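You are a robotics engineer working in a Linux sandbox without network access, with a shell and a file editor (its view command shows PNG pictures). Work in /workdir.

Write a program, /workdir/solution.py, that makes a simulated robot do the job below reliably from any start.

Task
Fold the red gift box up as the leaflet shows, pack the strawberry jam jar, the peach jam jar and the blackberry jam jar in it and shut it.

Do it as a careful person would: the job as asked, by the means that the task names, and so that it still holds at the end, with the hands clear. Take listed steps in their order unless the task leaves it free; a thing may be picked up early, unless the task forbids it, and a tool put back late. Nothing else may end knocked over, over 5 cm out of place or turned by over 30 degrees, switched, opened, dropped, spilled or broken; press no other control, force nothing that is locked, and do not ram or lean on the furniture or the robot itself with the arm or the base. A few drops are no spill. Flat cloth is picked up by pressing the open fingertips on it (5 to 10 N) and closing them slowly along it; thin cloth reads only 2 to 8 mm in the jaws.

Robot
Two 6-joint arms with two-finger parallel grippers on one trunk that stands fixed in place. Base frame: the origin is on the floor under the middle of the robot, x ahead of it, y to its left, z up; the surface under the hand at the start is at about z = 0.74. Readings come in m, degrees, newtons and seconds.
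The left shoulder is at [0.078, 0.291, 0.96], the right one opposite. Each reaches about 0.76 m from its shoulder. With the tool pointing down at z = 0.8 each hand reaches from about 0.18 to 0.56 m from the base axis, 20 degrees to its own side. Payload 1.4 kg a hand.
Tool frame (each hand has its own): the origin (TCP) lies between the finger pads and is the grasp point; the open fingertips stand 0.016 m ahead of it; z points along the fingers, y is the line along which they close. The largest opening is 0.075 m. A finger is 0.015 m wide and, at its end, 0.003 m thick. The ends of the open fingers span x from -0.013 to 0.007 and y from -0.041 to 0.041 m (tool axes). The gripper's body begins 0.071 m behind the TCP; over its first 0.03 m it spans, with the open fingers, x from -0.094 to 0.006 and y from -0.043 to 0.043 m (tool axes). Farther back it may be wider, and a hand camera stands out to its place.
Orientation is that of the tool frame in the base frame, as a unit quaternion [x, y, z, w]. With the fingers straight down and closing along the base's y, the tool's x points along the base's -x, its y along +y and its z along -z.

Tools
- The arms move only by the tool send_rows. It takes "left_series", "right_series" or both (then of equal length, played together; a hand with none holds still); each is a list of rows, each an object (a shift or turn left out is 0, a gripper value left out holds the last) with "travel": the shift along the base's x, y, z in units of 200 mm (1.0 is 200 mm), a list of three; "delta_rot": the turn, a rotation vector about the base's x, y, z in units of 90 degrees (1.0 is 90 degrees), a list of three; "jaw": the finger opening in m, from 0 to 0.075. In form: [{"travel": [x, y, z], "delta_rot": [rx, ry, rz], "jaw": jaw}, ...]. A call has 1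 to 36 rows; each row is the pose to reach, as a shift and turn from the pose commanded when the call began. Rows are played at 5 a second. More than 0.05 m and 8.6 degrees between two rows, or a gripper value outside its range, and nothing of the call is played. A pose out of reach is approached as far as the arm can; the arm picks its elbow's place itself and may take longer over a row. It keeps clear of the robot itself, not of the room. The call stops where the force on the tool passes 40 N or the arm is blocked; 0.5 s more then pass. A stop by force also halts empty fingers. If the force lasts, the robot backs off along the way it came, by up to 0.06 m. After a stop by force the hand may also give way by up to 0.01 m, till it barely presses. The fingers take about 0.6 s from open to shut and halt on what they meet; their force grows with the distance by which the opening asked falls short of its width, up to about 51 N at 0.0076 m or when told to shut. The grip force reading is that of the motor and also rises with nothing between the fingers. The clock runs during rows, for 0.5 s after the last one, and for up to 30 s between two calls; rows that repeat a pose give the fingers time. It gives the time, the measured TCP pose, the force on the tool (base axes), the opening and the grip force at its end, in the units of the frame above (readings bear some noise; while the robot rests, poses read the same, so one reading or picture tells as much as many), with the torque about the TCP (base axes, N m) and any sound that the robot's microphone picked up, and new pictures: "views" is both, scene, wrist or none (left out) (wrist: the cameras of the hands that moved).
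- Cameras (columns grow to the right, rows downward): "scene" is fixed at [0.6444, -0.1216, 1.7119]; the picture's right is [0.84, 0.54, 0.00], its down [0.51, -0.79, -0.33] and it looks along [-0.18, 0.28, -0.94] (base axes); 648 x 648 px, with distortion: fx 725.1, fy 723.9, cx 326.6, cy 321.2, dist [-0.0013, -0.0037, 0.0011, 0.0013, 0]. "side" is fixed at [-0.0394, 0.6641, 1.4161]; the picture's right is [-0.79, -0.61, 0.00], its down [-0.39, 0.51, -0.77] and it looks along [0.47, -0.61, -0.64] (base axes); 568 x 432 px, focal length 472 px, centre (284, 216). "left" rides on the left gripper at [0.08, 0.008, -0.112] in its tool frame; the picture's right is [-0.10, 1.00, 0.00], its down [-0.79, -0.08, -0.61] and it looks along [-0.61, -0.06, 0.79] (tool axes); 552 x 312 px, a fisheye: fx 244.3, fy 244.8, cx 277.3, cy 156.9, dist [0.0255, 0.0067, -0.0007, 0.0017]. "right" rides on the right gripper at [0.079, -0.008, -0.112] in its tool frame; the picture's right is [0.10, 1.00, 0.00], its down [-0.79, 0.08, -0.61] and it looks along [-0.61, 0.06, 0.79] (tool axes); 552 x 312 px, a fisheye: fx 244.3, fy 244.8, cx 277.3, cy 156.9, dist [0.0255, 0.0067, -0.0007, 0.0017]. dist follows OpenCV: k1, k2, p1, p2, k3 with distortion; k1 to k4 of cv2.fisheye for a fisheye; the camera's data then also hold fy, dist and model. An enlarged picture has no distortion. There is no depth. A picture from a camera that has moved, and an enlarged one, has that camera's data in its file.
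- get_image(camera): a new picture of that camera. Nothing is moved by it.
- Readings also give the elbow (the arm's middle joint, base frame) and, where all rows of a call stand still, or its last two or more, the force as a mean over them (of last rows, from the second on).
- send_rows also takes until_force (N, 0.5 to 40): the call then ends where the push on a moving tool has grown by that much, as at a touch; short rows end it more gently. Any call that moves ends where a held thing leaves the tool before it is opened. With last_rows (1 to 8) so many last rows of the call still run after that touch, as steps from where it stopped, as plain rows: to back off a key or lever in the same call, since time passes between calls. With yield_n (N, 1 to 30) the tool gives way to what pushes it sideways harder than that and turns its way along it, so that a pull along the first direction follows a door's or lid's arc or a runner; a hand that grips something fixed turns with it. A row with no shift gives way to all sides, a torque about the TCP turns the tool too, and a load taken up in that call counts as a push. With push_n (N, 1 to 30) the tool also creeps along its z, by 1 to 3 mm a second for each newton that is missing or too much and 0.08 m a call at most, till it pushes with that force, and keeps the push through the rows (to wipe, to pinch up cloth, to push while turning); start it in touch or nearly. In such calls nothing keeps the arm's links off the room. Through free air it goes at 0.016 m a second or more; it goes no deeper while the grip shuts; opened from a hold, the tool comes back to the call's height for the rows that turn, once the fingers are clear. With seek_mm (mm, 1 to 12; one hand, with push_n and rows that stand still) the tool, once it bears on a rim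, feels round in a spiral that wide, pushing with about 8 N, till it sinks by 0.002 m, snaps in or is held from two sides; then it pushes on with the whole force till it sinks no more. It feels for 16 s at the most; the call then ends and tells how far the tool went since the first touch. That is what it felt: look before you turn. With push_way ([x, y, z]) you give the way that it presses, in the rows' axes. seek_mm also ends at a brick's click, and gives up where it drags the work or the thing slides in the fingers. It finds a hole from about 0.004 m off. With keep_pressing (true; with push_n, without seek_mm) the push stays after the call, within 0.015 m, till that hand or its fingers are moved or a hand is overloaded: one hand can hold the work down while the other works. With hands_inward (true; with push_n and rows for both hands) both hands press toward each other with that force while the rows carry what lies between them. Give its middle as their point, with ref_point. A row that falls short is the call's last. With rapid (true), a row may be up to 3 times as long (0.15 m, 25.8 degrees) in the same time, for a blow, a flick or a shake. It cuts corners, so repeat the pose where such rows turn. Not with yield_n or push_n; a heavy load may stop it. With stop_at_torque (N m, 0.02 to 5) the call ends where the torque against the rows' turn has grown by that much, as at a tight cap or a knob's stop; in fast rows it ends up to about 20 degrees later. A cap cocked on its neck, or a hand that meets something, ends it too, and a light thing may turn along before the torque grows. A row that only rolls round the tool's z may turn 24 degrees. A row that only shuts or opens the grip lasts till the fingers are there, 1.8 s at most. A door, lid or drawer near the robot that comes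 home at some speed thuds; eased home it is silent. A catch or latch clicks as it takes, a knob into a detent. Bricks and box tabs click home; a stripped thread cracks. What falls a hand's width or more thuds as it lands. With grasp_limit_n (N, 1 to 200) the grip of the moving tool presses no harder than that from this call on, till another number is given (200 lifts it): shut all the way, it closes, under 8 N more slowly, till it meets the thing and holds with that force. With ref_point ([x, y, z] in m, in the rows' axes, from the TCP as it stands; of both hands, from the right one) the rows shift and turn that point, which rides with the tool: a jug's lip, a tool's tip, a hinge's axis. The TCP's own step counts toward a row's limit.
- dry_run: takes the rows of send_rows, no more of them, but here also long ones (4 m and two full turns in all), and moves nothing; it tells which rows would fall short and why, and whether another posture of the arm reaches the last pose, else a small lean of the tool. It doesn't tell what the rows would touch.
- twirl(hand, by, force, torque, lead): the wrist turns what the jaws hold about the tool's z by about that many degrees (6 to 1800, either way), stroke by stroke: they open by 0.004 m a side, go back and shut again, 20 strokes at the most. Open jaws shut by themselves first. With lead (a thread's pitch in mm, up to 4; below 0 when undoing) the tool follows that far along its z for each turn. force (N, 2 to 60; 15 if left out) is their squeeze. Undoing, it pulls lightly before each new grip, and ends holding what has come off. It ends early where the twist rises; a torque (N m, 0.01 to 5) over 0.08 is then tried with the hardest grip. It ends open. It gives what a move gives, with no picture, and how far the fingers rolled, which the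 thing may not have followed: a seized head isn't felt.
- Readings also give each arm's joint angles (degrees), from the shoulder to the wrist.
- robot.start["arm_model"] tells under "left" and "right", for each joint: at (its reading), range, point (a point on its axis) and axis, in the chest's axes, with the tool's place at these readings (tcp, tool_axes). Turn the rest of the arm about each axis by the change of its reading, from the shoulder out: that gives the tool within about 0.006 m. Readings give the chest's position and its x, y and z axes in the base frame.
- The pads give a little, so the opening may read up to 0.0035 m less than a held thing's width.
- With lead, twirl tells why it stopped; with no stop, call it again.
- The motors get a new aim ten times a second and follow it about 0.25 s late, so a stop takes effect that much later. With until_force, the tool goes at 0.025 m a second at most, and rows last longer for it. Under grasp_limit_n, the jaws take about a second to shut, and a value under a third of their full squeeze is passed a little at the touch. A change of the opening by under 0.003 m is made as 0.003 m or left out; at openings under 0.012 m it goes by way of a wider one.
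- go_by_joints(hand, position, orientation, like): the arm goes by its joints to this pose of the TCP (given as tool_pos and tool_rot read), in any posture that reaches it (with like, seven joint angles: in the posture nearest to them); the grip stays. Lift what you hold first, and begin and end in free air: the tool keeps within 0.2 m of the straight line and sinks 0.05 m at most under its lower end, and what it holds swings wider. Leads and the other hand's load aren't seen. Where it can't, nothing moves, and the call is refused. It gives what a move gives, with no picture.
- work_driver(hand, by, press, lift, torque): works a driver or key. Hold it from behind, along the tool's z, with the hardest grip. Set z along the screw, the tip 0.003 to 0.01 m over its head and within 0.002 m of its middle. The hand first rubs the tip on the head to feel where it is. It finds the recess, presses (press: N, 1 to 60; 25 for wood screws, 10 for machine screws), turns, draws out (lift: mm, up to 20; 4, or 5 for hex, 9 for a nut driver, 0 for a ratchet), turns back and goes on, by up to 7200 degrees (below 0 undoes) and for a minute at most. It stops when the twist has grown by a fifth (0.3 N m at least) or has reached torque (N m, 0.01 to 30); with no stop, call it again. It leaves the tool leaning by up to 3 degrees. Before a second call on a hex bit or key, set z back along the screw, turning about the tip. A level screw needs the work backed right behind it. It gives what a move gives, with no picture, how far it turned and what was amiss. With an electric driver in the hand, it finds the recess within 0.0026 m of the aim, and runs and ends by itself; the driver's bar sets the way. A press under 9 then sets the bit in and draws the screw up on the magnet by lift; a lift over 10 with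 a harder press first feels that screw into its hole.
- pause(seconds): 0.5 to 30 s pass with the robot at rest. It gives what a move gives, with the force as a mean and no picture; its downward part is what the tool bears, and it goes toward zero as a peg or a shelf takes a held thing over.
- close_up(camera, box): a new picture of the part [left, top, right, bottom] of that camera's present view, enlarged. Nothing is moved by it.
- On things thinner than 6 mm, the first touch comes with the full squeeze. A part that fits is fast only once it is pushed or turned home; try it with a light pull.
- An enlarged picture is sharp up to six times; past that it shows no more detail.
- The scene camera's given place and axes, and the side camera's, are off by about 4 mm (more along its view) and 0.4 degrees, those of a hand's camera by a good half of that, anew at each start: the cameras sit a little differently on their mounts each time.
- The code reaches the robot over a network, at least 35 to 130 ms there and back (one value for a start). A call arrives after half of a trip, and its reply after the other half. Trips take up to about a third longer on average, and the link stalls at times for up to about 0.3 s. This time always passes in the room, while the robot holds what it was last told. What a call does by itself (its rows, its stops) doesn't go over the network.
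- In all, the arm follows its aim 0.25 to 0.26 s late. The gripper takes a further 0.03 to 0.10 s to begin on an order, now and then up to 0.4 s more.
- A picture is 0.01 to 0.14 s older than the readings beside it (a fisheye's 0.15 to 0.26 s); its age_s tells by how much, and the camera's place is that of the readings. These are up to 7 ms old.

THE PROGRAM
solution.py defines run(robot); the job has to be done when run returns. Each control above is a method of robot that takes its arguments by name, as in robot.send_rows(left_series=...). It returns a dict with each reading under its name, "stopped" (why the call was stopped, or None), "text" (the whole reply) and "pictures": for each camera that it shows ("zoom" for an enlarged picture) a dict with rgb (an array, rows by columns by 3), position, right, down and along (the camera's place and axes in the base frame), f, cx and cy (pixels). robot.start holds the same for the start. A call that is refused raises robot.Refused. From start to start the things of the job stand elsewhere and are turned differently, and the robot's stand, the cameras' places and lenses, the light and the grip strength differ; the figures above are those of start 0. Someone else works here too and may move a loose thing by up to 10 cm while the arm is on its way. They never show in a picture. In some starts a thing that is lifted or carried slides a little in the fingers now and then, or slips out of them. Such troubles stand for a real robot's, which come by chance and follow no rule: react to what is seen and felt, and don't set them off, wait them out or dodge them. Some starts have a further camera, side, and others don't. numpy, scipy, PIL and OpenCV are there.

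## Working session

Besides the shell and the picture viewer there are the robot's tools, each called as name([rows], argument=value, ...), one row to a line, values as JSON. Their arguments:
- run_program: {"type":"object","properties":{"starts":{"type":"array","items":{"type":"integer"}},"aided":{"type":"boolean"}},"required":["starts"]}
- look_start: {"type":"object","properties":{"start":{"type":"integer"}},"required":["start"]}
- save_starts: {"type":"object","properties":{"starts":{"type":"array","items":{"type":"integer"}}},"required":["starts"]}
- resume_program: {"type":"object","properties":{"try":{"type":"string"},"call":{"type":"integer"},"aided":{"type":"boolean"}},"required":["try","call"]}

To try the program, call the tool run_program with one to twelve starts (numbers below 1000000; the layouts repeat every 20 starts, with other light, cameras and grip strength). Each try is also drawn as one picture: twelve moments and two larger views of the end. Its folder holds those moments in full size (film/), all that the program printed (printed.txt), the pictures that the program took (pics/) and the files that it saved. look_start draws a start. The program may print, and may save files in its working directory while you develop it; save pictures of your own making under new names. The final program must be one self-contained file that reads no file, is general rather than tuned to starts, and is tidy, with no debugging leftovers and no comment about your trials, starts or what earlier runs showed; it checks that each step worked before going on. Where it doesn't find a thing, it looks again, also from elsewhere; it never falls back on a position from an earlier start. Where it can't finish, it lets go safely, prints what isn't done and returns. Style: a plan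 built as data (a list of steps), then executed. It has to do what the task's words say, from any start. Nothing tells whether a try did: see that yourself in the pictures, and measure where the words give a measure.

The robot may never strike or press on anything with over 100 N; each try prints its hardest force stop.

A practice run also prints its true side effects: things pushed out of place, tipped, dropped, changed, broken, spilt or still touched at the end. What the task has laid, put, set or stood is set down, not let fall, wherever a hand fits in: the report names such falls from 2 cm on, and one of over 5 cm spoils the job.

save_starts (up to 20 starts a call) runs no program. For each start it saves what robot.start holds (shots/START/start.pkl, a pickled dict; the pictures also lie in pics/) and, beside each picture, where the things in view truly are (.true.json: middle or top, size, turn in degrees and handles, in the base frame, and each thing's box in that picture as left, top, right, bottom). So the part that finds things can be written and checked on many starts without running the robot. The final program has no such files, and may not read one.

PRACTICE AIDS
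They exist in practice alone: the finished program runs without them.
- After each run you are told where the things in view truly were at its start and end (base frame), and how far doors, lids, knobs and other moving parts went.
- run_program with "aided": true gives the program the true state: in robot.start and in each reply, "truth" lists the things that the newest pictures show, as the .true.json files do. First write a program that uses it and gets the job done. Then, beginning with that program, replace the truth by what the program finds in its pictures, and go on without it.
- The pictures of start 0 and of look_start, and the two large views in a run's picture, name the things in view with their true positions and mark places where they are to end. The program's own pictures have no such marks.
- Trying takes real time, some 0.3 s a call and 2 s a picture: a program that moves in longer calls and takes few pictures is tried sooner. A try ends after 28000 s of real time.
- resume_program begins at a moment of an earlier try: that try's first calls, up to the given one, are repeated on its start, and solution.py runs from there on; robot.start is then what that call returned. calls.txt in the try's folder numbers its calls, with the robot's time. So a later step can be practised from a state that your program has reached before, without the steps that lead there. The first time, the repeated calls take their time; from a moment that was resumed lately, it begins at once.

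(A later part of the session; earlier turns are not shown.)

```bash
cd /workdir; cat src/g_job.py src/h_survey.py
```

```text
# ---------------------------------------------------------------- the job

def expect(fact, otherwise):
    if not fact:
        raise Trouble(otherwise)


class Job:
    """What the robot knows, and the moves that the steps share.  Aims are given in the box frame."""

    def __init__(self, robot):
        self.robot, self.rig, self.room = robot, Rig(robot), Room()
        self.arms = self.rig.arms
        self.B, self.angles = None, dict(FLAT)
        self.scene, self.scene_fix = robot.start['pictures']['scene'], np.eye(4)
        self.done = set()   # what is finished, of all that cannot be seen at a glance
        self.holds = {}     # what each hand is holding the box by

    def view(self, camera):
        picture = self.robot.get_image(camera=camera)['pictures'][camera]
        if camera not in HANDS:
            return View(picture, self.scene_fix @ camera_pose(picture))
        arm = self.arms[camera]
        return View(picture, arm.camera(arm.q, arm.row.way, arm.row.push))

    def close_up(self, points):
        """An enlarged scene picture of these points."""
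        pixels, size = View(self.scene).project(points), np.array(self.scene['rgb'].shape[1::-1])
        half = min(np.ptp(pixels, axis=0).max() / 2 + 12, size.min() / 2 - 1)
        middle = np.clip((pixels.min(0) + pixels.max(0)) / 2, half, size - 1 - half)
        box = [int(edge) for edge in (*(middle - half), *(middle + half))]
        picture = self.robot.close_up(camera='scene', box=box)['pictures']['zoom']
        return View(picture, self.scene_fix @ camera_pose(picture))

    def look(self, hand=None, **doubts):
        pass

    def tool(self, hand):
        return inv(self.B) @ self.arms[hand].now

    def move(self, hand, aims, **options):
        return self.rig.move(hand, [placed(self.B, aim) for aim in aims], **options)

    def travel(self, hand, aim):
        """Go through free air to an aim in the base frame."""
        arm = self.arms[hand]
        q = arm.posture(aim.T)
        expect(q is not None, f'out of the {hand} arm\'s reach')
        route = Space(self, hand).route(arm.row.q, arm.solve(aim.T, q), arm.gap)
        self.rig.swing({hand: route}, aim.jaw, grasp_limit_n=10 if aim.jaw == 0 else 200)

    def approach(self, hand, aim):
        """Go to an aim near the box and look; follow the box if it is no longer where it was."""
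        self.let_go(hand)
        for _ in range(4):
            before = self.B
            self.travel(hand, placed(self.B, aim))
            self.look(hand)
            if apart(before @ aim.T, self.B @ aim.T)[0] < 12:
                return
        raise Trouble('the box does not stay put')

    def park(self, hand):
        self.let_go(hand)
        self.travel(hand, parking(hand))

    def pinch(self, hand, force, low=1.2, high=4.2):
        """Shut the fingers, and check that they hold card of about this thickness."""
        gap = self.rig.grip(hand, 0, force, rows=5)
        expect(low < gap < high, f'the {hand} fingers shut to {gap:.1f} mm')

    def let_go(self, hand):
        """End a hold: stop pressing, open and draw back."""
        if self.holds.pop(hand, None):
            here = Aim(self.arms[hand].now)
            self.rig.move(hand, [here], rest=0)
            if self.arms[hand].gap > 1:
                expect(self.rig.grip(hand, 28) > 24, f'the {hand} fingers do not open')
            self.rig.move(hand, [backed(here, 55)], speed=14, rest=0)

    def room_for_box(self, B, angles):
        """How far the box at B is from other things, and from tipping off the table."""
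        return min(self.room.clearance(surface(angles, B)[::5]).min(), B[0, 3] - self.room.edge - 35)

    def choose_place(self, station):
        """The place nearest to a station's own at which the box and the arms have room for its work."""
        spaces = {hand: Space(self, hand) for hand in HANDS}
        offsets = np.array(list(product(range(-60, 61, 10), range(-60, 76, 15), (-10, -5, 0, 5, 10))))
        costs = norm(offsets * [0.06, 0.04, 0.25], axis=1)
        best, best_worth = None, -np.inf
        for k in np.argsort(costs):
            B = on_table(*(station.place + offsets[k]))
            worth = min(8, self.room_for_box(B, station.angles) * 2 - 16) - costs[k]
            for hand, aim in station.uses:
                if worth > best_worth:
                    worth = min(worth, spaces[hand].ease([placed(B, aim)]) - costs[k])
            if worth > best_worth:
                best, best_worth = station.place + offsets[k], worth
            if 8 - costs[k] < best_worth:
                break
        return best

    def carry(self, hand, aim, station):
        """Slide the box to a station by the pinch that aim stands for."""
        start, goal, space = place_of(self.B), self.choose_place(station), Space(self, hand)

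        def way(lead, turn_lead):
            t = np.linspace(0, 1, 13)[:, None]
            return [on_table(*place) for place in start + (goal - start) * (1 - (1 - t) ** [1, lead, turn_lead])]

        def room(places):
            return min(15, *(min(self.room_for_box(B, self.angles), space.ease([placed(B, aim)]) + 6)
                             for B in places[1:-1]))
        places = max((way(*leads) for leads in ((1, 1), (2, 1), (4, 0.8), (1, 2), (0.7, 3))), key=room)
        self.B = places[-1]
        self.rig.move(hand, [placed(shift(0, 0, 2.5) @ B, aim) for B in places] + [placed(self.B, aim)], speed=15)


Station = namedtuple('Station', 'place angles uses')    # where the box is wanted, its shape, the hands' poses there


def parking(hand):
    s = 1 if hand == 'left' else -1
    return Aim(pose(lean(X, 0, (-0.6, -0.8 * s)), (230, 540 * s, 980)))


# ---------------------------------------------------------------- getting ready

def arms_in(job, view):
    """The pixels that the arms may cover."""
    mask = np.zeros(view.red.shape, 'u1')
    for arm in job.arms.values():
        for points, radius in zip(arm.body(arm.q, arm.gap), (25, 65)):
            for pixel, distance in zip(view.project(points), norm(points - view.T[:3, 3], axis=1)):
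                centre = tuple(int(c) for c in np.clip(pixel, -999, 1999))
                cv2.circle(mask, centre, int(radius * view.picture['f'] / distance), 1, -1)
    return mask


def survey(job):
    """Clear the view, find the blank and the jars, and map the table."""
    job.rig.swing({hand: [arm.chain.posture(parking(hand).T)] for hand, arm in job.arms.items()}, OPEN)
    job.scene_fix = np.eye(4)
    view = job.view('scene')
    place, _, _, share = fit_box([view], search_box(view, FLAT), FLAT, {})
    expect(share > 0.5, 'the blank is not in sight')
    job.B = on_table(*place)
    job.true_up()
    zoom = job.close_up(surface(FLAT, job.B))
    T, agreeing = locate_camera(zoom, job.B, (24, 12, 6, 3, 3), [4, 4, 8, 0.4, 0.4, 0.4])
    expect(agreeing > 80, 'the blank does not have the shape in the leaflet')
    job.scene_fix = T @ inv(zoom.T)
    view.T = job.scene_fix @ view.T
    job.find_jars()
    job.room.survey(view, cv2.dilate(view.draw(frames(FLAT, job.B)), np.ones((7, 7))) | arms_in(job, view))


def viewpoints(job, hand, count):
    """Postures, as unlike each other as may be, from which a hand's camera sees most of the blank."""
    arm, space, lens = job.arms[hand], Space(job, hand), View(job.robot.start['pictures'][hand])
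    card = surface(FLAT, job.B)[::20]
    middle = (card.mean(0) + [380, 230 if hand == 'left' else 50, TABLE]) / 2
    size, found = np.array(lens.red.shape[::-1]), []
    for u in np.random.default_rng(0).uniform(-1, 1, (300, 6)):
        aim = at(middle + u[:3] * [90, 90, 22] + 98 * Z, lean(heading(180 * u[3]), 55 * abs(u[4]),
                                                            heading(180 + 100 * u[5])), jaw=OPEN)
        pixels = lens.project(card, aim.T @ arm.mount) / size
        in_sight = (abs(pixels - [0.5, 0.33]) < [0.43, 0.31]).all(1).mean() > 0.5
        if in_sight and space.ease([aim]) > 12 and space.clearance(arm.posture(aim.T), OPEN) > 28:
            found.append(arm.posture(aim.T))
    expect(len(found) >= count, f'the {hand} camera cannot be brought over the blank')
    scaled = np.array(found) * [2, 2, 2, 1, 1, 0.6]
    chosen = [norm(scaled - scaled.mean(0), axis=1).argmin()]
    while len(chosen) < count:
        chosen.append(cdist(scaled, scaled[chosen]).min(1).argmax())
    tour = [arm.q]
    while chosen:
        chosen.sort(key=lambda k: abs(found[k] - tour[-1]).max())
        tour.append(found[chosen.pop(0)])
    return tour[1:]


def calibrate(job, hand):
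    """Learn where an arm truly is, from how its camera sees the blank."""
    arm, sightings = job.arms[hand], []
    job.look()
    B = job.B
    for q in viewpoints(job, hand, 8):
        job.rig.swing({hand: Space(job, hand).route(arm.row.q, q, OPEN)}, rest=3)
        view = job.view(hand)
        for reaches in ((30, 20, 12, 6, 3, 3), (3, 2)):
            view.T, agreeing = locate_camera(view, B, reaches, [10, 10, 10, 3.5, 3.5, 3.5])
        if agreeing > 60:
            sightings.append((arm.q, arm.row.way, view.T))
    job.park(hand)
    job.look()
    expect(apart(B, job.B)[0] < 2 and apart(B, job.B)[1] < 1, 'the blank was moved meanwhile')
    expect(len(sightings) >= 5, f'the {hand} camera hardly saw the blank')

    def misses(errors):
        cameras = [(arm.camera(q, way, errors=errors), T) for q, way, T in sightings]
        return np.hstack([np.r_[C[:3, 3] - T[:3, 3], 2 * turn_of(C[:3, :3] @ T[:3, :3].T)] for C, T in cameras])
    rough = solve_robustly(misses, ERROR_MEAN, 20.0, ERROR_SPREAD * 20, ERROR_MEAN, rounds=2)[0]
    errors, miss, _ = solve_robustly(misses, rough, 0.7, ERROR_SPREAD, ERROR_MEAN)
    expect(np.median(abs(miss)) < 0.9, f'the pictures of the {hand} camera disagree')
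    arm.errors = errors


# ---------------------------------------------------------------- turning the blank

def turned(v, angle):
    c, s = cos(angle), sin(angle)
    return np.stack([v[..., 0] * c - v[..., 1] * s, v[..., 0] * s + v[..., 1] * c], -1)


def slide(spot, way, step=15, count=12):
    """The places (x, y, yaw) that the blank goes through while it is pushed square on at a spot of its edge."""
    middle, gyration = np.array([0, 45]), 135
    lever = spot - middle
    spin = (lever[0] * way[1] - lever[1] * way[0]) / gyration ** 2
    scale = step / norm(way + spin * turned(lever, 90))
    yaws = np.degrees(spin * scale * np.arange(count + 1))
    steps = turned((way - spin * turned(middle, 90)) * scale, (yaws[1:] + yaws[:-1]) / 2)
    return np.c_[np.vstack([(0, 0), steps.cumsum(0)]), yaws]


PUSH_SPOTS, PUSH_WAYS = np.array([((e * x, y), (e * u, v)) for e in END for x, y, u, v in (
    (185, -42.1, 0, 1), (185, 42.1, 0, -1), (211, 22, -1, 0), (211, -22, -1, 0), (129.4, -66, -1, 0),
    (129.4, 66, -1, 0), (74.6, 207, -1, 0), (100, 180.1, -0.33, -0.94), (30, 245.2, 0, -1), (10, 245.2, 0, -1),
    (28, -104.2, 0, 1), (55, -104.2, 0, 1), (82, -104.2, 0, 1))]).swapaxes(0, 1)
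SLIDES = np.array([slide(*push) for push in zip(PUSH_SPOTS, PUSH_WAYS)])
HULL = polyline([*(corners := cv2.convexHull(surface(FLAT)[:, :2].astype('f4'))[:, 0]), corners[0]], 40)


def at_edge(push, step, side, off=3, height=0.5):
    """The shut fingertips off a spot of the edge, after so many steps of the push."""
    way, (x, y, yaw) = np.r_[PUSH_WAYS[push], 0], SLIDES[push, step]
    aim = at(np.r_[PUSH_SPOTS[push], height] - off * way, lean(way, 0, side * np.cross(way, Z)), jaw=0)
    return placed(pose(rot(Z, yaw), (x, y, 0)), aim)


def plan_push(job, goal):
    """The first of a few pushes that bring the blank nearest to the goal: (spot, steps, camera side), or None."""
    def cost(places):
        return norm((places - goal) * [1, 0.7, 2.6], axis=-1)

    def on_map(places, points):
        flat = places[..., None, :2] + turned(points, places[..., None, 2])
        return np.concatenate([flat, np.full((*flat.shape[:-1], 1), TABLE)], -1)

    def room(places):
        return np.minimum(job.room.clearance(on_map(places, HULL)).min(-1) - 12, places[..., 0] - job.room.edge - 50)
    space, now = Space(job, 'left'), place_of(job.B)
    ease = np.array([[[space.ease([placed(job.B, at_edge(push, step, side, 12, height))])
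                       for step, height in ((0, 50), (0, 1), (4, 1), (8, 1), (12, 1))] for side in (-1, 1)]
                     for push in range(len(SLIDES))])
    ease = np.minimum.accumulate(ease, axis=2)[..., 1 + (np.arange(13) + 3) // 4]
    floor = min(0, room(now)) - 2
    states, firsts, best = now[None], [None], (cost(now), None)
    for level in range(4):
        start = states[:, None, None]
        places = np.concatenate([start[..., :2] + turned(SLIDES[..., :2], start[..., 2]),
                                 start[..., 2:] + SLIDES[..., 2:]], -1)
        finger = on_map(places, (PUSH_SPOTS - 15 * PUSH_WAYS)[:, None, None])[..., 0, :]
        fine = (room(places) > floor) & (finger[..., 0] > job.room.edge + 5)
        if level:
            fine &= (finger[..., 0] > 235) & (norm(finger[..., :2] - space.shoulders[0], axis=-1) < 455)
            fine &= job.room.clearance(finger) > 45
        else:
            fine &= ease.max(1) > 4
        costs = np.where(np.logical_and.accumulate(fine, -1) & (np.arange(13) > 0), cost(places), np.inf)
        kept = {}
        for index in zip(*np.unravel_index(np.argsort(costs, None)[:2000], costs.shape)):
            if costs[index] < np.inf and len(kept) < 40:
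                kept.setdefault(tuple((places[index] / [25, 25, 8]).round()), index)
        if not kept:
            break
        states = np.array([places[index] for index in kept.values()])
        firsts = [firsts[k] or (push, steps, 2 * ease[push, :, steps].argmax() - 1) for k, push, steps in kept.values()]
        best = min(best, (cost(states[0]) + 8 * (level + 1), firsts[0]), key=lambda option: option[0])
    return best[1]


def turn_blank(job, station):
    """Push the flat blank by its edges until it lies at the station."""
    hand, goal = 'left', job.choose_place(station)
    job.look()
    for _ in range(14):
        plan = plan_push(job, goal)
        if plan is None:
            break
        push, steps, side = plan
        before = job.B
        job.travel(hand, placed(job.B, at_edge(push, 0, side, 12, 40)))
        job.look(hand)
        if apart(before, job.B)[0] > 12:
            continue
        job.move(hand, [at_edge(push, 0, side, 12, 4)])
        job.rig.settle(hand)
        job.move(hand, [at_edge(push, 0, side, 12)], speed=3)
        job.move(hand, [at_edge(push, step, side) for step in range(steps + 1)], speed=8, rest=3)
        job.move(hand, [at_edge(push, steps, side, 8, 3), at_edge(push, steps, side, 8, 50)], rest=0)
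        x, y, yaw = SLIDES[push, steps]
        job.B = job.B @ pose(rot(Z, yaw), (x, y, 0))
        job.look()
    spaces = {hand: Space(job, hand) for hand in HANDS}
    expect(all(spaces[hand].ease([placed(job.B, aim)]) > -2 for hand, aim in station.uses),
           'the blank does not lie where the hands can work on it')
```

```bash
cd /workdir; cat src/i_walls.py src/j_sides.py
```

```text
# ---------------------------------------------------------------- the long walls

CREASES = {'front': (-25, 68), 'tuck': (8, 62), 'innerL': (-5, 72), 'innerR': (-5, 72)}    # where along, opening


def on_crease(panel, roll, height, gap, press=0, inset=4.6, jaw=None):
    """One fingertip just inside a flat flap's crease, the other beyond its free edge, rolled about the first."""
    crease, out, _ = face(panel, FLAT)
    sweep, camera = (27, -Y) if 'inner' in panel else (0, -X)
    level = lean(-camera, sweep, camera)
    spot = crease * [1, 1, 0] - inset * out - CREASES[panel][0] * camera + height * Z
    return at(spot, rot(np.cross(out, Z), roll) @ level, fingertip(level, -out, gap, 6 * (sweep > 0)),
              -press * Z, gap if jaw is None else jaw)


def lift_flap(job, panel):
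    """Bend a flat flap up far enough that a finger will fit under it.

    One finger presses beside the crease, the other squeezes the free edge, and the hand rolls.
    """
    hand, gap = 'left', CREASES[panel][1]
    arm, (crease, out, _) = job.arms[hand], face(panel, FLAT)
    job.approach(hand, on_crease(panel, -3.2, 60, gap))
    job.move(hand, [on_crease(panel, -3.2, 8, gap)])
    job.rig.settle(hand)
    down = on_crease(panel, -3.2, 4, gap)
    middle = at(np.zeros(3), down.T[:3, :3], TIP + 6 * X * ('inner' in panel), -15 * Z)
    job.move(hand, [down, down._replace(push=middle.push)], speed=2)
    job.rig.grip(hand, 0, 7, rows=5)
    held = job.rig.grip(hand, 0, 10, rows=3)
    inset = (crease - apply(job.tool(hand), fingertip(down.T[:3, :3], -out, held))) @ out
    roll = 55 if held > gap - 18 else 0
    job.move(hand, [on_crease(panel, r, 4 + 2 * sin(r), held, 15, inset, 0) for r in np.linspace(0, roll, 5)[1:]],
             spin=3)
    lifted = roll and arm.gap > held - 12
    job.move(hand, [on_crease(panel, roll, 8, held, 0, inset, 0)], speed=3, rest=0, grasp_limit_n=10)
    job.rig.grip(hand, OPEN)
    job.move(hand, [on_crease(panel, 0.8 * roll, 40, OPEN, 0, -8), on_crease(panel, 0.4 * roll, 85, OPEN, 0, -8)],
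             rest=0)
    expect(lifted, f'the edge of the {panel} flap slipped off the finger')
    job.angles[panel] = 20


class Pinch(namedtuple('Pinch', 'panel x reach upright')):
    """A grip on a flap, at x along the box and reach from the crease; upright is the tool's axes when it stands."""

    def aim(self, angles, down=0, slope=None, off=0, jaw=0):
        crease, along, normal = face(self.panel, angles)
        slope = sum(angles.get(name, 0) for name in lineage(self.panel)) if slope is None else slope
        return at(crease + self.x * X + self.reach * along + off * normal,
                  rot(PANELS[self.panel].axis, slope - 90) @ self.upright, np.zeros(3), -down * Z, jaw)

    def astride(self, angle):
        return self.aim({self.panel: angle}, slope=40, off=1.3, jaw=20)

    def take(self, job, hand):
        """Get the fingers round the flap as it lies, a little raised, and lift it to 40 degrees."""
        job.approach(hand, raised(backed(self.astride(20), 45), 25))
        astride = self.astride(job.angles[self.panel])
        job.move(hand, [backed(astride, 45), backed(astride, 35)])
        job.rig.settle(hand, 1.2)
        job.move(hand, [astride], speed=8, rest=0)
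        job.move(hand, [self.aim({self.panel: 37}, slope=40, jaw=12), self.aim({self.panel: 40}, jaw=12)], speed=5)
        job.holds[hand] = self.panel
        job.pinch(hand, 30)


FRONT_PINCH = Pinch('front', 30, 50.6, lean(X, 25, -X))
TUCK_PINCH = Pinch('tuck', 8, 43.6, lean(X, 42, -X))
CLAMPS = {e: Pinch('front', 60 * e, 46, lean(-e * X, 32, e * X)) for e in END}


def raise_front(job, station):
    """Fold the front wall well past upright, so that it springs back to about upright; then move the box on."""
    hand = 'left'
    FRONT_PINCH.take(job, hand)
    job.move(hand, [FRONT_PINCH.aim({'front': angle}, 4) for angle in np.linspace(40, 146, 20)], spin=4)
    expect(job.arms[hand].gap > 1.2, 'the front wall slipped out of the fingers')
    job.move(hand, [FRONT_PINCH.aim({'front': angle}) for angle in np.linspace(135, 83, 8)], spin=4, rest=0)
    job.angles['front'] = 83
    job.carry(hand, FRONT_PINCH.aim(job.angles), station)
    job.let_go(hand)


def on_base(height, press=0):
    return at(np.array([80, 7, height]), lean(Y, 38, -X), force=-press * Z, jaw=0)


def back_shape(angle):
    """How lid and tuck flap give while the back wall is raised by them."""
    return {'back': angle, 'lid': np.interp(angle, [0, 15, 100, 143], [0, 11, 6, 0]),
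            'tuck': np.interp(angle, [0, 15, 50, 100, 143], [40, 30, 25, 5, 8])}


def raise_back(job, station):
    """Fold the back wall over by the tuck flap while the other hand holds the base down; then move the box on."""
    hand = 'left'
    if 'right' not in job.holds:
        job.approach('right', on_base(75))
        job.move('right', [on_base(10)])
        job.move('right', [on_base(5.8), on_base(5.8, 11)], speed=3)
        job.holds['right'] = 'base'
    TUCK_PINCH.take(job, hand)
    job.move(hand, [*(TUCK_PINCH.aim(back_shape(angle)) for angle in np.linspace(0, 102, 28)),
                    TUCK_PINCH.aim(back_shape(104), 5)], spin=4)
    expect(job.arms[hand].gap > 1.2, 'the tuck flap slipped out of the fingers')
    job.angles.update(back_shape(104))
    job.park('right')
    job.move(hand, [TUCK_PINCH.aim(back_shape(angle), 4) for angle in np.linspace(106, 150, 14)], spin=4)
    job.angles.update(back=80, lid=0, tuck=22)
    job.move(hand, [*(TUCK_PINCH.aim(back_shape(angle)) for angle in np.linspace(143, 105, 6)),
                    TUCK_PINCH.aim(job.angles)], spin=4, rest=0)
    job.carry(hand, TUCK_PINCH.aim(job.angles), station)
    job.let_go(hand)


def clamp_front(job, e, station=None):
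    """Pinch the front wall near one end and stand it upright; slide the box to a station and hold it down."""
    hand, clamp = HAND_AT[e], CLAMPS[e]
    job.let_go(OTHER[hand])
    job.travel(OTHER[hand], placed(job.B, beside(-e)))
    job.approach(hand, raised(backed(clamp.aim(job.angles, jaw=30), 50), 15))
    astride = clamp.aim(job.angles, jaw=30)
    job.move(hand, [backed(astride, 45), astride], speed=12)
    job.holds[hand] = 'front'
    job.pinch(hand, 200)
    job.angles['front'] = 90
    job.move(hand, [clamp.aim(job.angles)], speed=6, rest=0)
    if station:
        job.carry(hand, clamp.aim(job.angles), station)
    job.move(hand, [clamp.aim(job.angles, 8)], speed=6)


def beside(e):
    """A place to wait, off one end of the box."""
    return at(np.array([e * 215, 10, 150]), lean((-e, 0.5), 20, (e * 0.7, -1)))


# ---------------------------------------------------------------- the ears

def on_ear(e, wall, angle, wall_angle=None):
    """The shut fingertips on the outside of an ear that is folded by angle; before it if the angle is 0."""
    def way(azimuth):
        return np.array([-e * cos(azimuth), sin(azimuth), 0])
    if wall == 'back':
        f, lead, slope = 1, 38, np.interp(angle, [0, 40, 90, 130, 165], [80, 88, 80, 64, 56])
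        azimuth, camera, tilt = (np.interp(angle, [0, 20, 50, 80, 120, 170], values) for values in (
            [15, 28, 40, 45, 48, 48], [275, 283, 295, 295, 270, 245], [57, 57, 55, 55, 55, 53]))
    else:
        f, lead, slope = -1, 22, 88
        azimuth, camera, tilt = np.interp(angle, [90, 160], [5, -22]), *((185, 45) if e > 0 else (355, 30))
    ear = f'{wall} ear{END[e]}'
    T = frames({wall: wall_angle or slope, ear: angle})[ear]
    spot = apply(T, (e * (87.4 + np.interp(angle, [70, 130], [26, 31])), f * 73.6, CARD / 2))
    spot += -T[:3, 2] * np.interp(angle, [110, 170], [5, 2]) if angle else [0, f * lead, 2]
    push = np.interp(angle, [0, 5, 20, 150, 175], [0, 1, 2.3, 2.3, 1])
    return at(spot, lean(way(azimuth), tilt, way(camera)), force=push * T[:3, 2], jaw=0)


def fold_ear(job, e, wall):
    """Sweep an ear round until it lies against its wall, so that it springs back square."""
    hand, f = HAND_AT[e], 1 if wall == 'back' else -1
    job.approach(hand, placed(shift(35 * e, 12 * f, 35), on_ear(e, wall, 0, job.angles[wall])))
    job.move(hand, [on_ear(e, wall, 0, job.angles[wall])])
    sweep = [on_ear(e, wall, angle) for angle in np.linspace(5, 177 - 5 * f, 12)]
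    job.move(hand, sweep, speed=8)
    R = sweep[-1].T[:3, :3]
    job.move(hand, [at(np.array(spot), R) for spot in ((66 * e, 14 * f, 38), (76 * e, 4 * f, 66), (130 * e, 0, 90))],
             rest=0)
    job.angles[f'{wall} ear{END[e]}'] = 91
    if wall == 'back':
        job.angles['back'] = 60


def behind_lid(y):
    return at(np.array([-50, y, 125]), rot(X, 8) @ lean(X, 35, -X), jaw=0)


def straighten_back(job):
    """Draw the lid forward until the back wall stands on its ears."""
    job.approach('left', behind_lid(168))
    job.move('left', [behind_lid(42)], speed=12)
    job.move('left', [behind_lid(125)], speed=14, rest=0)
    job.angles['back'] = 80


# ---------------------------------------------------------------- the side walls

def side_axes(e, tilt, sweep):
    """Tool axes for work on a side wall: tilted outward, and reaching in from the front by sweep."""
    return rot(e * Y, tilt) @ lean(Y, sweep, -Y)


def outward(e, angle):
    """The direction that rises by an angle from pointing out of the box's end."""
    return np.array([e * cos(angle), 0, sin(angle)])


def scoop(e, outer, fold, tilt, lap, off=0):
    """The outer finger under the inner wall's free edge, lapping it by lap."""
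    top = np.interp(fold, [20, 55], [0, 10])
    crease, along, normal = face('inner' + END[e], {'outer' + END[e]: outer, 'top' + END[e]: top,
                                                    'inner' + END[e]: fold - top})
    R, up = side_axes(e, tilt, 15), outward(e, 90 - tilt)
    tip = crease + 58 * along - CARD / 2 * normal - lap * (up if up @ normal > 0 else along)
    return at(tip + off * outward(e, -tilt) - 12 * Y, R, fingertip(R, e * X, 60), jaw=60)


def deep_pinch(e, outer, slope, gap, beyond=0.5, off=0):
    """The fingers astride the inner wall and the wall's top, their ends at the outer wall's top crease."""
    crease, along, _ = face('outer' + END[e], {'outer' + END[e]: outer})
    R = side_axes(e, 90 - slope, 23)
    tip = crease + 58.5 * along + beyond * outward(e, slope) + (CARD / 2 + off) * outward(e, slope - 90)
    return at(tip - 12 * Y, R, fingertip(R, e * X, max(gap, CARD), 6), jaw=gap)


def prop(e, outer, tilt, gap, lap, sweep=30, inward=0, down=0, jaw=None):
    """The outer fingertip on the outer wall, lap below its top."""
    crease, along, normal = face('outer' + END[e], {'outer' + END[e]: outer})
    R, up = side_axes(e, tilt, sweep), outward(e, 90 - tilt)
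    tip = crease + 59 * along - CARD / 2 * normal - lap * (up if up @ normal > 0 else along)
    return at(tip - 10 * Y, R, fingertip(R, e * X, gap, 6), inward * normal - down * Z, gap if jaw is None else jaw)


def crease_top(job, e):
    """Lift the side flap and crease it where the wall's top begins, so that it will roll over there."""
    hand, start = HAND_AT[e], scoop(e, 0, 20, 32, 16, off=5)
    job.approach(hand, backed(start, 50))
    job.move(hand, [backed(start, 20)])
    job.rig.settle(hand)
    job.move(hand, [start], speed=8, rest=0)
    job.move(hand, [scoop(e, outer, np.interp(outer, [0, 6], [32, 55]), 32, np.interp(outer, [0, 15], [17, 22]))
                    for outer in (0, 3, 6, 15, 25, 40, 55, 70)], speed=10)
    job.move(hand, [scoop(e, 45, 35, 35, 30), deep_pinch(e, 42, 50, 60, 21, 3), deep_pinch(e, 42, 50, 60, off=2),
                    deep_pinch(e, 42, 48, 8, off=1)], speed=8)
    job.rig.settle(hand, 2)
    job.move(hand, [deep_pinch(e, 42, 46, 3)], rest=0)
    job.pinch(hand, 200)
    job.move(hand, [deep_pinch(e, *bend, 0) for bend in ((33, 65), (20, 82), (8, 95), (2, 101), (0, 105))],
             speed=6, spin=4)
    job.move(hand, [deep_pinch(e, 30, 92, 0), prop(e, 28, 5, 30, 3, 23)], speed=8)
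    job.move(hand, [backed(prop(e, 28, 5, 30, 3, 23), 85)], rest=0)
    job.angles.update({'outer' + END[e]: 25, 'top' + END[e]: 46, 'inner' + END[e]: 17})


def roll_side(job, e):
    """Raise the outer wall, roll the inner one over the ears and press its tab home; keep hold of it."""
    hand, start = HAND_AT[e], prop(e, 22, 22, OPEN, 11, 25)
    job.approach(hand, backed(start, 85))
    job.move(hand, [start], speed=12, rest=0)
    job.move(hand, [prop(e, outer, tilt, OPEN, 10, 25, push) for outer, tilt, push in
                    ((30, 28, 0), (40, 38, 0.5), (55, 50, 1), (70, 58, 2), (80, 62, 2.5), (88, 62, 2.5))], speed=8)
    for tilt, gap, lap, inward, down in ((60, 46, 15, 2.5, 2), (25, 46, 18, 1.5, 2), (10, 43, 20, 1, 1.5),
                                         (0, 30, 28, 0, 1), (0, 20, 33, 0, 0)):
        job.move(hand, [prop(e, 89, tilt, gap, lap, 28, inward, down)], speed=4, rest=1)
        tip = apply(job.tool(hand), fingertip(side_axes(e, 0, 0), e * X, gap, 6))
        expect(job.arms[hand].gap < gap + 5 and tip[2] < 57, 'the inner wall does not roll over')
    clicks = job.rig.clicks
    for _ in range(3):
        job.move(hand, [prop(e, 97, -7, 9, 36, jaw=0)], speed=4, grasp_limit_n=200)
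        job.move(hand, [prop(e, 90, 0, 9, 36, jaw=0)], speed=4)
        job.pinch(hand, 6, 6, 12)
        for down in (7, 10, 13):
            if job.rig.clicks == clicks:
                job.move(hand, [prop(e, 90, 0, 9, 36, down=down, jaw=0)])
        if job.rig.clicks > clicks:
            break
    job.holds[hand] = 'side'
    expect(job.rig.clicks > clicks, 'the tab did not click')
    job.angles.update({name + END[e]: 90 for name in ('outer', 'top', 'inner')})
    job.move(hand, [prop(e, 90, 0, 9, 36, down=8, jaw=0)], grasp_limit_n=30)


def hold_side(job, e, station=None):
    """Pinch a finished side wall, slide the box to a station by it and hold it down."""
    hand, grip = HAND_AT[e], prop(e, 90, 0, 9, 30, 26, jaw=0)
    if job.holds.get(hand) != 'side':
        job.approach(hand, backed(grip._replace(jaw=28), 60))
        job.move(hand, [grip._replace(jaw=28)], speed=12)
        job.holds[hand] = 'side'
        job.pinch(hand, 30, 6, 12)
    if station:
        job.carry(hand, Aim(job.tool(hand)), station)
    job.move(hand, [Aim(job.tool(hand), prop(e, 90, 0, 9, 30, down=8).push)])
```

```bash
cd /workdir; cat src/k_pack.py src/y_plan.py dev/aid.py dev/x1.py dev/x2.py dev/dry3.py dev/mk.sh
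```

```text
# ---------------------------------------------------------------- the jars

JAR_WEIGHT = np.array([0, 0, 1.0, 0, 0, 0])
JAR_GRIP = np.array([-6, 0, 8.0])       # the point of the tool that goes 11 mm under the middle of a jar's lid


def on_jar(top, toward, tilt, jaw):
    return at(top - 11 * Z, lean(toward, tilt, -toward), JAR_GRIP, jaw=jaw)


def in_slot(slot, tilt):
    return on_jar(np.array([slot, 2, CARD + JAR_HEIGHT]), -X, tilt, JAR_WIDTH)


def choose_grasp(job, top, slot):
    """The way to lean the right hand that leaves it most room, both at the jar and in the box."""
    def worth(azimuth, tilt):
        taking = [raised(on_jar(top, heading(azimuth), tilt, 66), up) for up in (0, 60)]
        return min(space.ease(taking), setting[tilt], 20) - 0.1 * tilt - 0.02 * abs(azimuth - 50)
    space = Space(job, 'right')
    setting = {tilt: space.ease([placed(job.B, raised(in_slot(slot, tilt), up)) for up in (0, 75)])
               for tilt in range(20, 36 if slot > 0 else 51, 5)}
    azimuth, tilt = max(product(range(-60, 151, 15), setting), key=lambda choice: worth(*choice))
    return heading(azimuth), tilt


def pack_jar(job, name, slot):
    """Take a jar by its lid and stand it in the box, slot mm from the middle."""
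    hand = 'right'
    arm = job.arms[hand]
    top = job.room.jars.pop(name)
    toward, tilt = choose_grasp(job, top, slot)
    job.let_go(hand)
    job.travel(hand, raised(on_jar(top, toward, tilt, 66), 55))
    job.rig.move(hand, [raised(on_jar(top, toward, tilt, 66), 8), on_jar(top, toward, tilt, 66)], speed=12)
    job.rig.settle(hand, 1.5)
    job.pinch(hand, 30, 36, 45)
    rim = [top + JAR_WIDTH / 2 * heading(a) - JAR_HEIGHT * Z for a in range(0, 360, 30)]
    arm.cargo = apply(inv(arm.now), rim)
    job.rig.move(hand, [raised(on_jar(top, toward, tilt, 0), 60)], speed=15, rest=0)
    down = in_slot(slot, tilt)._replace(jaw=None)
    job.approach(hand, raised(down, 75))
    job.move(hand, [raised(down, 42)._replace(push=JAR_WEIGHT)], speed=12)
    job.rig.settle(hand, 1.5)
    job.move(hand, [raised(down, -2)], speed=6)
    arm.cargo = arm.cargo[:0]
    job.rig.grip(hand, 52)
    job.move(hand, [raised(down, 70)], speed=12, rest=0)


# ---------------------------------------------------------------- the lid

def on_wing(e, angles, wing, gap, push=0, reach=33):
    """The front fingertip on a wing's outside, reach from its crease; the other finger is behind the lid."""
    T = frames({**angles, 'wing' + END[e]: wing})['wing' + END[e]]
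    R = rot(X, angles['back'] + angles['lid'] - 90) @ lean(-e * X, 60, e * X)
    point = fingertip(R, -Y, gap + np.interp(wing, [40, 140], [7, 0]), -6)
    return at(apply(T, (e * (79.4 + reach), 156.4, 0)), R, point, push * T[:3, 2], gap)


def on_lid_edge(e, angles, gap):
    """The fingers astride a flat wing, their ends on the lid."""
    R = on_wing(e, angles, 0, 0).T[:3, :3]
    return at(apply(frames(angles)['lid'], (e * 62, 150, CARD / 2)), R, TIP - 6 * X, jaw=gap)


def hold_lid(job, e):
    """Pinch the lid from one side and stand it upright."""
    hand = HAND_AT[e]
    job.approach(hand, backed(on_lid_edge(e, job.angles, 44), 75))
    job.move(hand, [on_lid_edge(e, job.angles, 44)], speed=12)
    job.holds[hand] = 'lid'
    job.pinch(hand, 30)
    job.angles.update(back=86, lid=2)
    job.move(hand, [on_lid_edge(e, job.angles, 0)], speed=6)


def fold_wing(job, e):
    """Fold a wing right over onto the lid, so that it springs back square; keep hold of both."""
    hand = HAND_AT[e]
    job.approach(hand, backed(placed(shift(0, 15, 0), on_wing(e, job.angles, 0, 46)), 45))
    job.move(hand, [placed(shift(0, 15, 0), on_wing(e, job.angles, 0, 46))], rest=0)
    job.move(hand, [on_wing(e, job.angles, wing, np.interp(wing, [90, 120, 160], [46, 36, 17]),
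                            np.interp(wing, [0, 60, 100, 130], [0, 2, 2, 0])) for wing in range(0, 161, 20)], speed=7)
    job.move(hand, [on_wing(e, job.angles, 172, 8)], speed=5, rest=0, grasp_limit_n=12)
    job.holds[hand] = 'wing'
    job.pinch(hand, 12, 4.4, 12)
    job.angles['wing' + END[e]] = 172


def free_wing(job, e):
    hand = HAND_AT[e]
    del job.holds[hand]
    path = [on_wing(e, job.angles, wing, gap) for wing, gap in ((160, 20), (130, 38), (100, 48), (70, 48))]
    job.move(hand, [*path, backed(path[-1], 50)], speed=10, rest=0, grasp_limit_n=200)
    job.angles['wing' + END[e]] = 95


def on_tuck(lid, tuck, tilt, gap, force=(0, 0, 0), reach=33, back=88):
    """The front fingertip on the tuck flap's outside; the other finger is over the lid."""
    crease, along, normal = face('tuck', {'back': back, 'lid': lid, 'tuck': tuck})
    R = rot(X, tilt) @ lean(X, 5, -X)
    point = fingertip(R, -Y, gap + np.interp(lid + tuck, [40, 140], [5, 0]))
    return at(crease + reach * along - CARD / 2 * normal, R, point, np.array(force, float), gap)


# ---------------------------------------------------------------- the plan

def uses(hand, *aims):
    return [(hand, aim) for aim in aims]


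def crease_uses(panel):
    gap = CREASES[panel][1]
    return uses('left', on_crease(panel, -3, 60, gap), on_crease(panel, -3, 4, gap), on_crease(panel, 55, 6, gap))


def pinch_uses(pinch, shapes):
    return uses('left', raised(backed(pinch.astride(20), 45), 25), pinch.astride(20), *map(pinch.aim, shapes))


def end_uses(e):
    """The poses of the hand that folds the ears and creases the flap at one end, and of the one that holds."""
    ears = [on_ear(e, wall, angle) for wall in ('front', 'back') for angle in (0, 50, 90, 130, 175)]
    return uses(HAND_AT[-e], CLAMPS[-e].aim({'front': 90}), backed(CLAMPS[-e].aim({'front': 80}, jaw=30), 50)) + uses(
        HAND_AT[e], *ears, on_ear(e, 'back', 0, 60), scoop(e, 0, 20, 32, 16, 5), backed(scoop(e, 0, 20, 32, 16, 5), 50),
        scoop(e, 70, 55, 32, 22), deep_pinch(e, 42, 50, 60), deep_pinch(e, 0, 105, 0))


def roll_uses(e):
    return uses(HAND_AT[e], prop(e, 22, 22, OPEN, 11, 25), prop(e, 88, 62, OPEN, 10, 25), prop(e, 97, -7, 9, 36))


WALLS_UP = {'front': 85, 'back': 80, 'tuck': 20}
BUILT = {**WALLS_UP, **{name + end: 90 for name in ('front ear', 'back ear', 'outer', 'top', 'inner') for end in 'LR'}}
UPRIGHT = {'back': 86, 'lid': 2}
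SLOTS = {'strawberry': 48, 'peach': 0, 'blackberry': -48}

FOR_FRONT = Station(np.array([375, 220, -5]), FLAT, crease_uses('front') + pinch_uses(
    FRONT_PINCH, [{'front': angle} for angle in (90, 120, 146)]))
FOR_BACK = Station(np.array([385, 160, -24]), {'front': 83}, crease_uses('tuck') + uses(
    'right', on_base(6), on_base(75)) + pinch_uses(TUCK_PINCH, map(back_shape, (30, 65, 100, 125, 150))))
FOR_FLAPS = Station(np.array([375, 225, -90]), WALLS_UP, crease_uses('innerL') + crease_uses('innerR') + uses(
    'left', TUCK_PINCH.aim(WALLS_UP)) + end_uses(1))
FOR_SIDES = Station(np.array([390, 220, -81]), {**WALLS_UP, 'outerR': 22, 'topR': 46, 'innerR': 17},
                    end_uses(-1) + roll_uses(-1) + roll_uses(1) + uses('left', behind_lid(168), behind_lid(42)))
FOR_JARS = Station(np.array([385, 100, -90]), BUILT, uses('right', prop(1, 90, 0, 9, 30), *(
    raised(in_slot(slot, 35 if slot > 0 else 45), up) for slot in SLOTS.values() for up in (0, 75))) + [
    (HAND_AT[e], aim) for e in END for aim in (backed(on_wing(e, UPRIGHT, 0, 46), 45), on_wing(e, UPRIGHT, 90, 46),
                                               on_wing(e, UPRIGHT, 172, 8))])

Step = namedtuple('Step', 'what action arguments', defaults=((),))
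PLAN = [
    Step('find the blank and the jars', survey),
    Step('calibrate the right arm', calibrate, ('right',)),
    Step('calibrate the left arm', calibrate, ('left',)),
    Step('turn the blank', turn_blank, (FOR_FRONT,)),
    Step('lift the front wall', lift_flap, ('front',)),
    Step('fold the front wall up', raise_front, (FOR_BACK,)),
    Step('lift the tuck flap', lift_flap, ('tuck',)),
    Step('fold the back wall up', raise_back, (FOR_FLAPS,)),
    Step('lift the right flap', lift_flap, ('innerR',)),
    Step('lift the left flap', lift_flap, ('innerL',)),
    Step('hold the box on the left', clamp_front, (-1,)),
    Step('fold the right back ear in', fold_ear, (1, 'back')),
    Step('fold the right front ear in', fold_ear, (1, 'front')),
    Step('crease the right flap', crease_top, (1,)),
    Step('hold the box on the right', clamp_front, (1, FOR_SIDES)),
    Step('fold the left back ear in', fold_ear, (-1, 'back')),
    Step('fold the left front ear in', fold_ear, (-1, 'front')),
    Step('crease the left flap', crease_top, (-1,)),
    Step('stand the back wall upright', straighten_back),
    Step('roll the left wall in', roll_side, (-1,)),
    Step('roll the right wall in', roll_side, (1,)),
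    Step('clear the left hand', Job.park, ('left',)),
    Step('bring the box to the jars', hold_side, (1, FOR_JARS)),
    *(Step(f'pack the {name} jam jar', pack_jar, (name, slot)) for name, slot in SLOTS.items()),
    Step('hold the lid', hold_lid, (-1,)),
    Step('fold the right wing', fold_wing, (1,)),
    Step('fold the left wing', fold_wing, (-1,)),
]


# ---- development harness: truth instead of pictures, a log of every call, saved states for resuming
import pickle, os, sys, inspect
TN={'front wall':'front','back wall':'back','lid':'lid','tuck flap':'tuck'}
for e,w in (('L','left'),('R','right')):
    TN.update({f'{w} front ear':'front ear'+e,f'{w} back ear':'back ear'+e,f'{w} lid wing':'wing'+e,f'{w} outer wall':'outer'+e,f'{w} wall top':'top'+e,f'{w} inner wall':'inner'+e})
class Spy:
    def __init__(s,robot):
        s.r=robot; s.start=robot.start; s.Refused=robot.Refused; s.n=0; s.ang={}; s.B=None; s.jars={}; s.z=(0,0); s.clock=0; s.job=None; s.log=open('log.txt','w'); s.shown={}; s.k=0; s.step=0; s.see(robot.start)
    def see(s,r):
        s.clock=r.get('clock',s.clock)
        for t in r.get('truth',[]):
            n=t['name']
            if n=='red gift box': s.B=on_table(t['centre'][0]*1e3,t['centre'][1]*1e3,t['yaw']); s.z=(t['centre'][2]*1e3-741,t['tilt'])
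            elif n[13:] in TN: s.ang[TN[n[13:]]]=t['now']
            elif 'jam' in n: s.jars[n.split()[0]]=(np.array(t['centre'])*1e3+JAR_HEIGHT/2*Z,t['tilt'])
    def __getattr__(s,name):
        f=getattr(s.r,name)
        def call(**k):
            r=f(**k); s.n+=1; s.see(r); s.last=r
            odd={x:r[x] for x in r if not x.startswith(('left_','right_','chest','arm_m')) and x not in ('text','clock','pictures','truth') and 'joints allow' not in x and r[x]}
            if odd: s.say('   !!',str(odd)[:230])
            return r
        return call
    def say(s,*a): print(*a,file=s.log,flush=True)
    def report(s,hands):
        if any(f.function=='calibrate' for f in inspect.stack(0)): return
        job=s.job; st=[f for f in inspect.stack(0)[2:] if f.function not in ('move','play','<module>','run','main','_run_code','swing','grip','perform')]
        name='/'.join(f.function for f in st[:2][::-1]); i=lambda v:','.join('%.0f'%x for x in v); out=[f'{s.n} {s.clock:.0f}s {name}']
        B=s.B if s.B is not None else job.B
        if B is not None and job.B is not None:
            for h in hands:
                a=job.arms[h]; out.append(f"{h[0]}({i(apply(inv(B)@a.now,TIP))}) e({i(B[:3,:3].T@(apply(a.now,TIP)-apply(a.aim,TIP)))}) g{a.gap:.1f}")
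            for k,v in s.ang.items():
                if abs(v-s.shown.get(k,0))>0.9: out.append(f'{k.replace(" ","")}={v:.0f}'); s.shown[k]=v
            d=np.r_[place_of(inv(job.B)@B),s.z]
            if abs(d).max()>1.6: out.append('box '+i(d))
            for k,(p,t) in s.jars.items():
                if norm(p-s.shown.get(k,p))>1.5: out.append(f'{k[:5]}({i(apply(inv(B),p))})t{t}')
                if k not in s.shown or norm(p-s.shown[k])>1.5: s.shown[k]=p
        s.say(*out)
def spy_on(job):
    spy=job.robot; spy.job=job
_play=Rig.play
def play(self,plans,*a,**k):
    try: return _play(self,plans,*a,**k)
    finally: self.robot.report(list(plans))
Rig.play=play
SAVE=True
def true_look(job,hand=None,**doubts):
    spy=job.robot; guess=(place_of(job.B),dict(job.angles))
    if SAVE and not (hand is None and job.angles==FLAT and spy.n>30 and spy.n%3):
        views=[job.close_up(surface(job.angles,job.B))]+([job.view(hand)] if hand else [])
        arms={h:(a.now,a.gap,a.body(a.q,a.gap)[1]) for h,a in job.arms.items()}
        pickle.dump(dict(views=[({**v.picture,'rgb':cv2.imencode('.png',v.picture['rgb'])[1]},v.T) for v in views],guess=guess,B=spy.B,ang=dict(spy.ang),jars=dict(spy.jars),step=spy.step,arms=arms),open('look%03d.pkl'%spy.n,'wb'))
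    job.B=spy.B if spy.B is not None else job.B; job.angles.update(spy.ang); job.room.jars.update({k:p for k,(p,t) in spy.jars.items() if k in job.room.jars})
def true_up(job): job.B=job.robot.B
def true_jars(job): job.room.jars={k:p for k,(p,t) in job.robot.jars.items()}
Job.true_up=true_up
def perform(job,steps):
    spy=job.robot; spy.job=job
    for k in steps:
        step=PLAN[k]; spy.step=k; spy.say('##',k,step.what,job.B is not None and place_of(job.B).round())
        try: step.action(job,*step.arguments)
        except Trouble as t:
            print('TROUBLE',k,step.what,t); spy.say('TROUBLE',t); snap(job,'trouble'); return False
        if k>1: mark(job)
    return True
def snap(job,name,camera='scene',half=190):
    spy=job.robot; spy.k+=1; v=View(spy.get_image(camera=camera)['pictures'][camera]); rgb=v.picture['rgb']
    if half:
        u=v.project(apply(job.B,[0,20,50]))[0]; w=half*v.picture['f']/norm(v.T[:3,3]-job.B[:3,3]); size=np.array(rgb.shape[1::-1])-1
        rgb=spy.close_up(camera=camera,box=[int(x) for x in (*np.clip(u-w,0,size),*np.clip(u+w,0,size))])['pictures']['zoom']['rgb']
    cv2.imwrite(f'p{spy.n:03d}_{name}_{camera}.png',rgb[...,::-1])
def key(r): return '/workdir/dev/state/n%.1f_%.0f.pkl'%(r['clock'],sum(r['left_joint angles'])+sum(r['right_joint angles']))
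def mark(job,name=''):
    spy=job.robot; r=spy.pause(seconds=0.5); job.robot=job.rig.robot=None
    pickle.dump((flatten(job),spy.n,spy.ang,spy.B,spy.jars,spy.shown),open(key(r),'wb')); job.robot=job.rig.robot=spy
    spy.say('MARK',name,spy.n,r['clock'])
def flatten(job):
    arms={h:{**{k:v for k,v in a.__dict__.items() if k!='chain'},'row':tuple(a.row),'chain':a.chain.__dict__} for h,a in job.arms.items()}
    return dict(job={k:v for k,v in job.__dict__.items() if k not in ('robot','rig','room','arms')},room=job.room.__dict__,arms=arms,rig={k:v for k,v in job.rig.__dict__.items() if k not in ('robot','arms')})
def restore(robot,file=None):
    spy=Spy(robot); d,spy.n,ang,B,jars,spy.shown=pickle.load(open(file or key(robot.start),'rb')); spy.ang={**ang,**spy.ang}; spy.jars={**jars,**spy.jars}; spy.B=B if spy.B is None else spy.B
    spy.start=pickle.load(open('/workdir/shots/10/start.pkl','rb')); job=Job(spy); job.__dict__.update(d['job']); job.room.__dict__.update(d['room']); job.rig.__dict__.update(d['rig'])
    for h,a in job.arms.items():
        x=d['arms'][h]; a.chain.__dict__.update(x.pop('chain')); a.__dict__.update(x); a.row=Row(*a.row)
    spy.job=job; return job
def run(robot):
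    Job.look=true_look; job=restore(robot)
    try:
        crease_top(job,1); mark(job); roll_side(job,1); mark(job)
        job.park('left'); snap(job,'rolled'); hold_side(job,1,(385,70,-90)); job.let_go('right'); mark(job)
        for name,slot in (('strawberry',48),('peach',0),('blackberry',-48)): job.look(); pack_jar(job,name,slot)
        job.park('right'); snap(job,'packed'); mark(job)
        hold_side(job,-1); fold_wing(job,1); snap(job,'wingR'); fold_wing(job,-1); snap(job,'wingL'); mark(job)
        free_wing(job,-1); free_wing(job,1); job.park('right'); snap(job,'wings'); mark(job)
    except Trouble as t: print('TROUBLE',t); snap(job,'trouble')
def run(robot):
    Job.look=true_look; Job.find_jars=true_jars; job=Job(Spy(robot))
    perform(job,range(len(PLAN)))
# offline dry run on an ideal robot.  usage: dry3.py [state clock]
import sys,os,glob,time
os.chdir('/tmp'); exec(open('/workdir/solution.py').read()); exec(open('/workdir/dev/dist.py').read())
N=os.environ.get('S','10'); L=pickle.load(open(f'/workdir/runs/066_start{N}/log.pkl','rb')); st=L['start']
import json; st['truth']=[t for f in glob.glob(f'/workdir/shots/{N}/pics/*.true.json') for t in json.load(open(f))['things'] if 'now' not in t]
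if len(sys.argv)>1:
    F=sorted(glob.glob('/workdir/dev/state/n%s*pkl'%sys.argv[1]),key=os.path.getmtime)[-1]; key=lambda r:F if r is st else '/tmp/dry.pkl'
class Rb:
    start=st; Refused=Exception; t=0.
    def send_rows(s,**k):
        s.t+=0.6+0.2*len(k.get('left_series') or k['right_series']); return dict(st,stopped=None,clock=s.t,truth=[],text='')
    def get_image(s,camera): return dict(pictures=L['scene']['pictures'])
    def close_up(s,**k): return dict(pictures=L['zoom']['pictures'])
    def pause(s,**k): return dict(st,clock=s.t,truth=[])
Arm.read=lambda s,r:None if hasattr(s,'q') else s.__dict__.update(q=np.array(r[s.side+'_joint angles'],float)[JOINTS],gap=75)
snap=lambda *a,**k:None; expect=lambda *a:None; true_look=lambda job,*a,**k:None
W={}; PLAN[1:3]=[Step('cal',lambda job:None)]*2; mark=lambda *a:None
def play(self,plans,*a,**k):
    job=self.robot.job
    if job.B is None: job.B=job.robot.B
    name='/'.join(f.function for f in [f for f in inspect.stack(0)[1:] if f.function not in ('move','play','<module>','run','main','swing','grip','perform')][:2][::-1]); name=str(self.robot.step)+name
    for h,rows in plans.items():
        sp=Space(job,h); arm=job.arms[h]; w=W.setdefault((name,h[0]),{})
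        for row in rows[::2]:
            H,Lk=arm.body(row.q,row.jaw); d=dict(joint=arm.chain.margin(row.q),trunk=sp.from_trunk(row.q,row.jaw),room=min(job.room.clearance(H).min(),job.room.clearance(Lk).min()-42),arms=min(t.query(P)[0].min()-a-b for t,a in zip(sp.trees,(0,42)) for P,b in ((H,0),(Lk,42)))-20)
            for x,v in d.items(): w[x]=min(w.get(x,999),round(v))
    r=_play(self,plans,*a,**k)
    for h in plans: a=job.arms[h]; a.q=a.row.q; a.gap=max(a.row.jaw,2.5) if a.row.jaw or 'lift_flap' not in name else 58
    self.clicks+=1; return r
Rig.play=play; rb=Rb(); t0=time.time()
try: run(rb)
finally:
    for k,w in W.items():
        bad={x:v for x,v in w.items() if v<2}
        if bad: print(*k,bad,end='; ')
    print(); print(*[l.split()[1]+l[l.index('['):].strip().replace(' ','') for l in open('log.txt') if l[:5] in ('## 3 ','## 4 ','## 6 ','## 8 ','## 15','## 23')],'pushes',sum('turn_blank/travel' in l for l in open('log.txt')))
    print('sim %.0f s, cpu %.0f s'%(rb.t,time.time()-t0))
cd /workdir; cat src/[a-y]_*.py dev/aid.py dev/$1.py > solution.py
```

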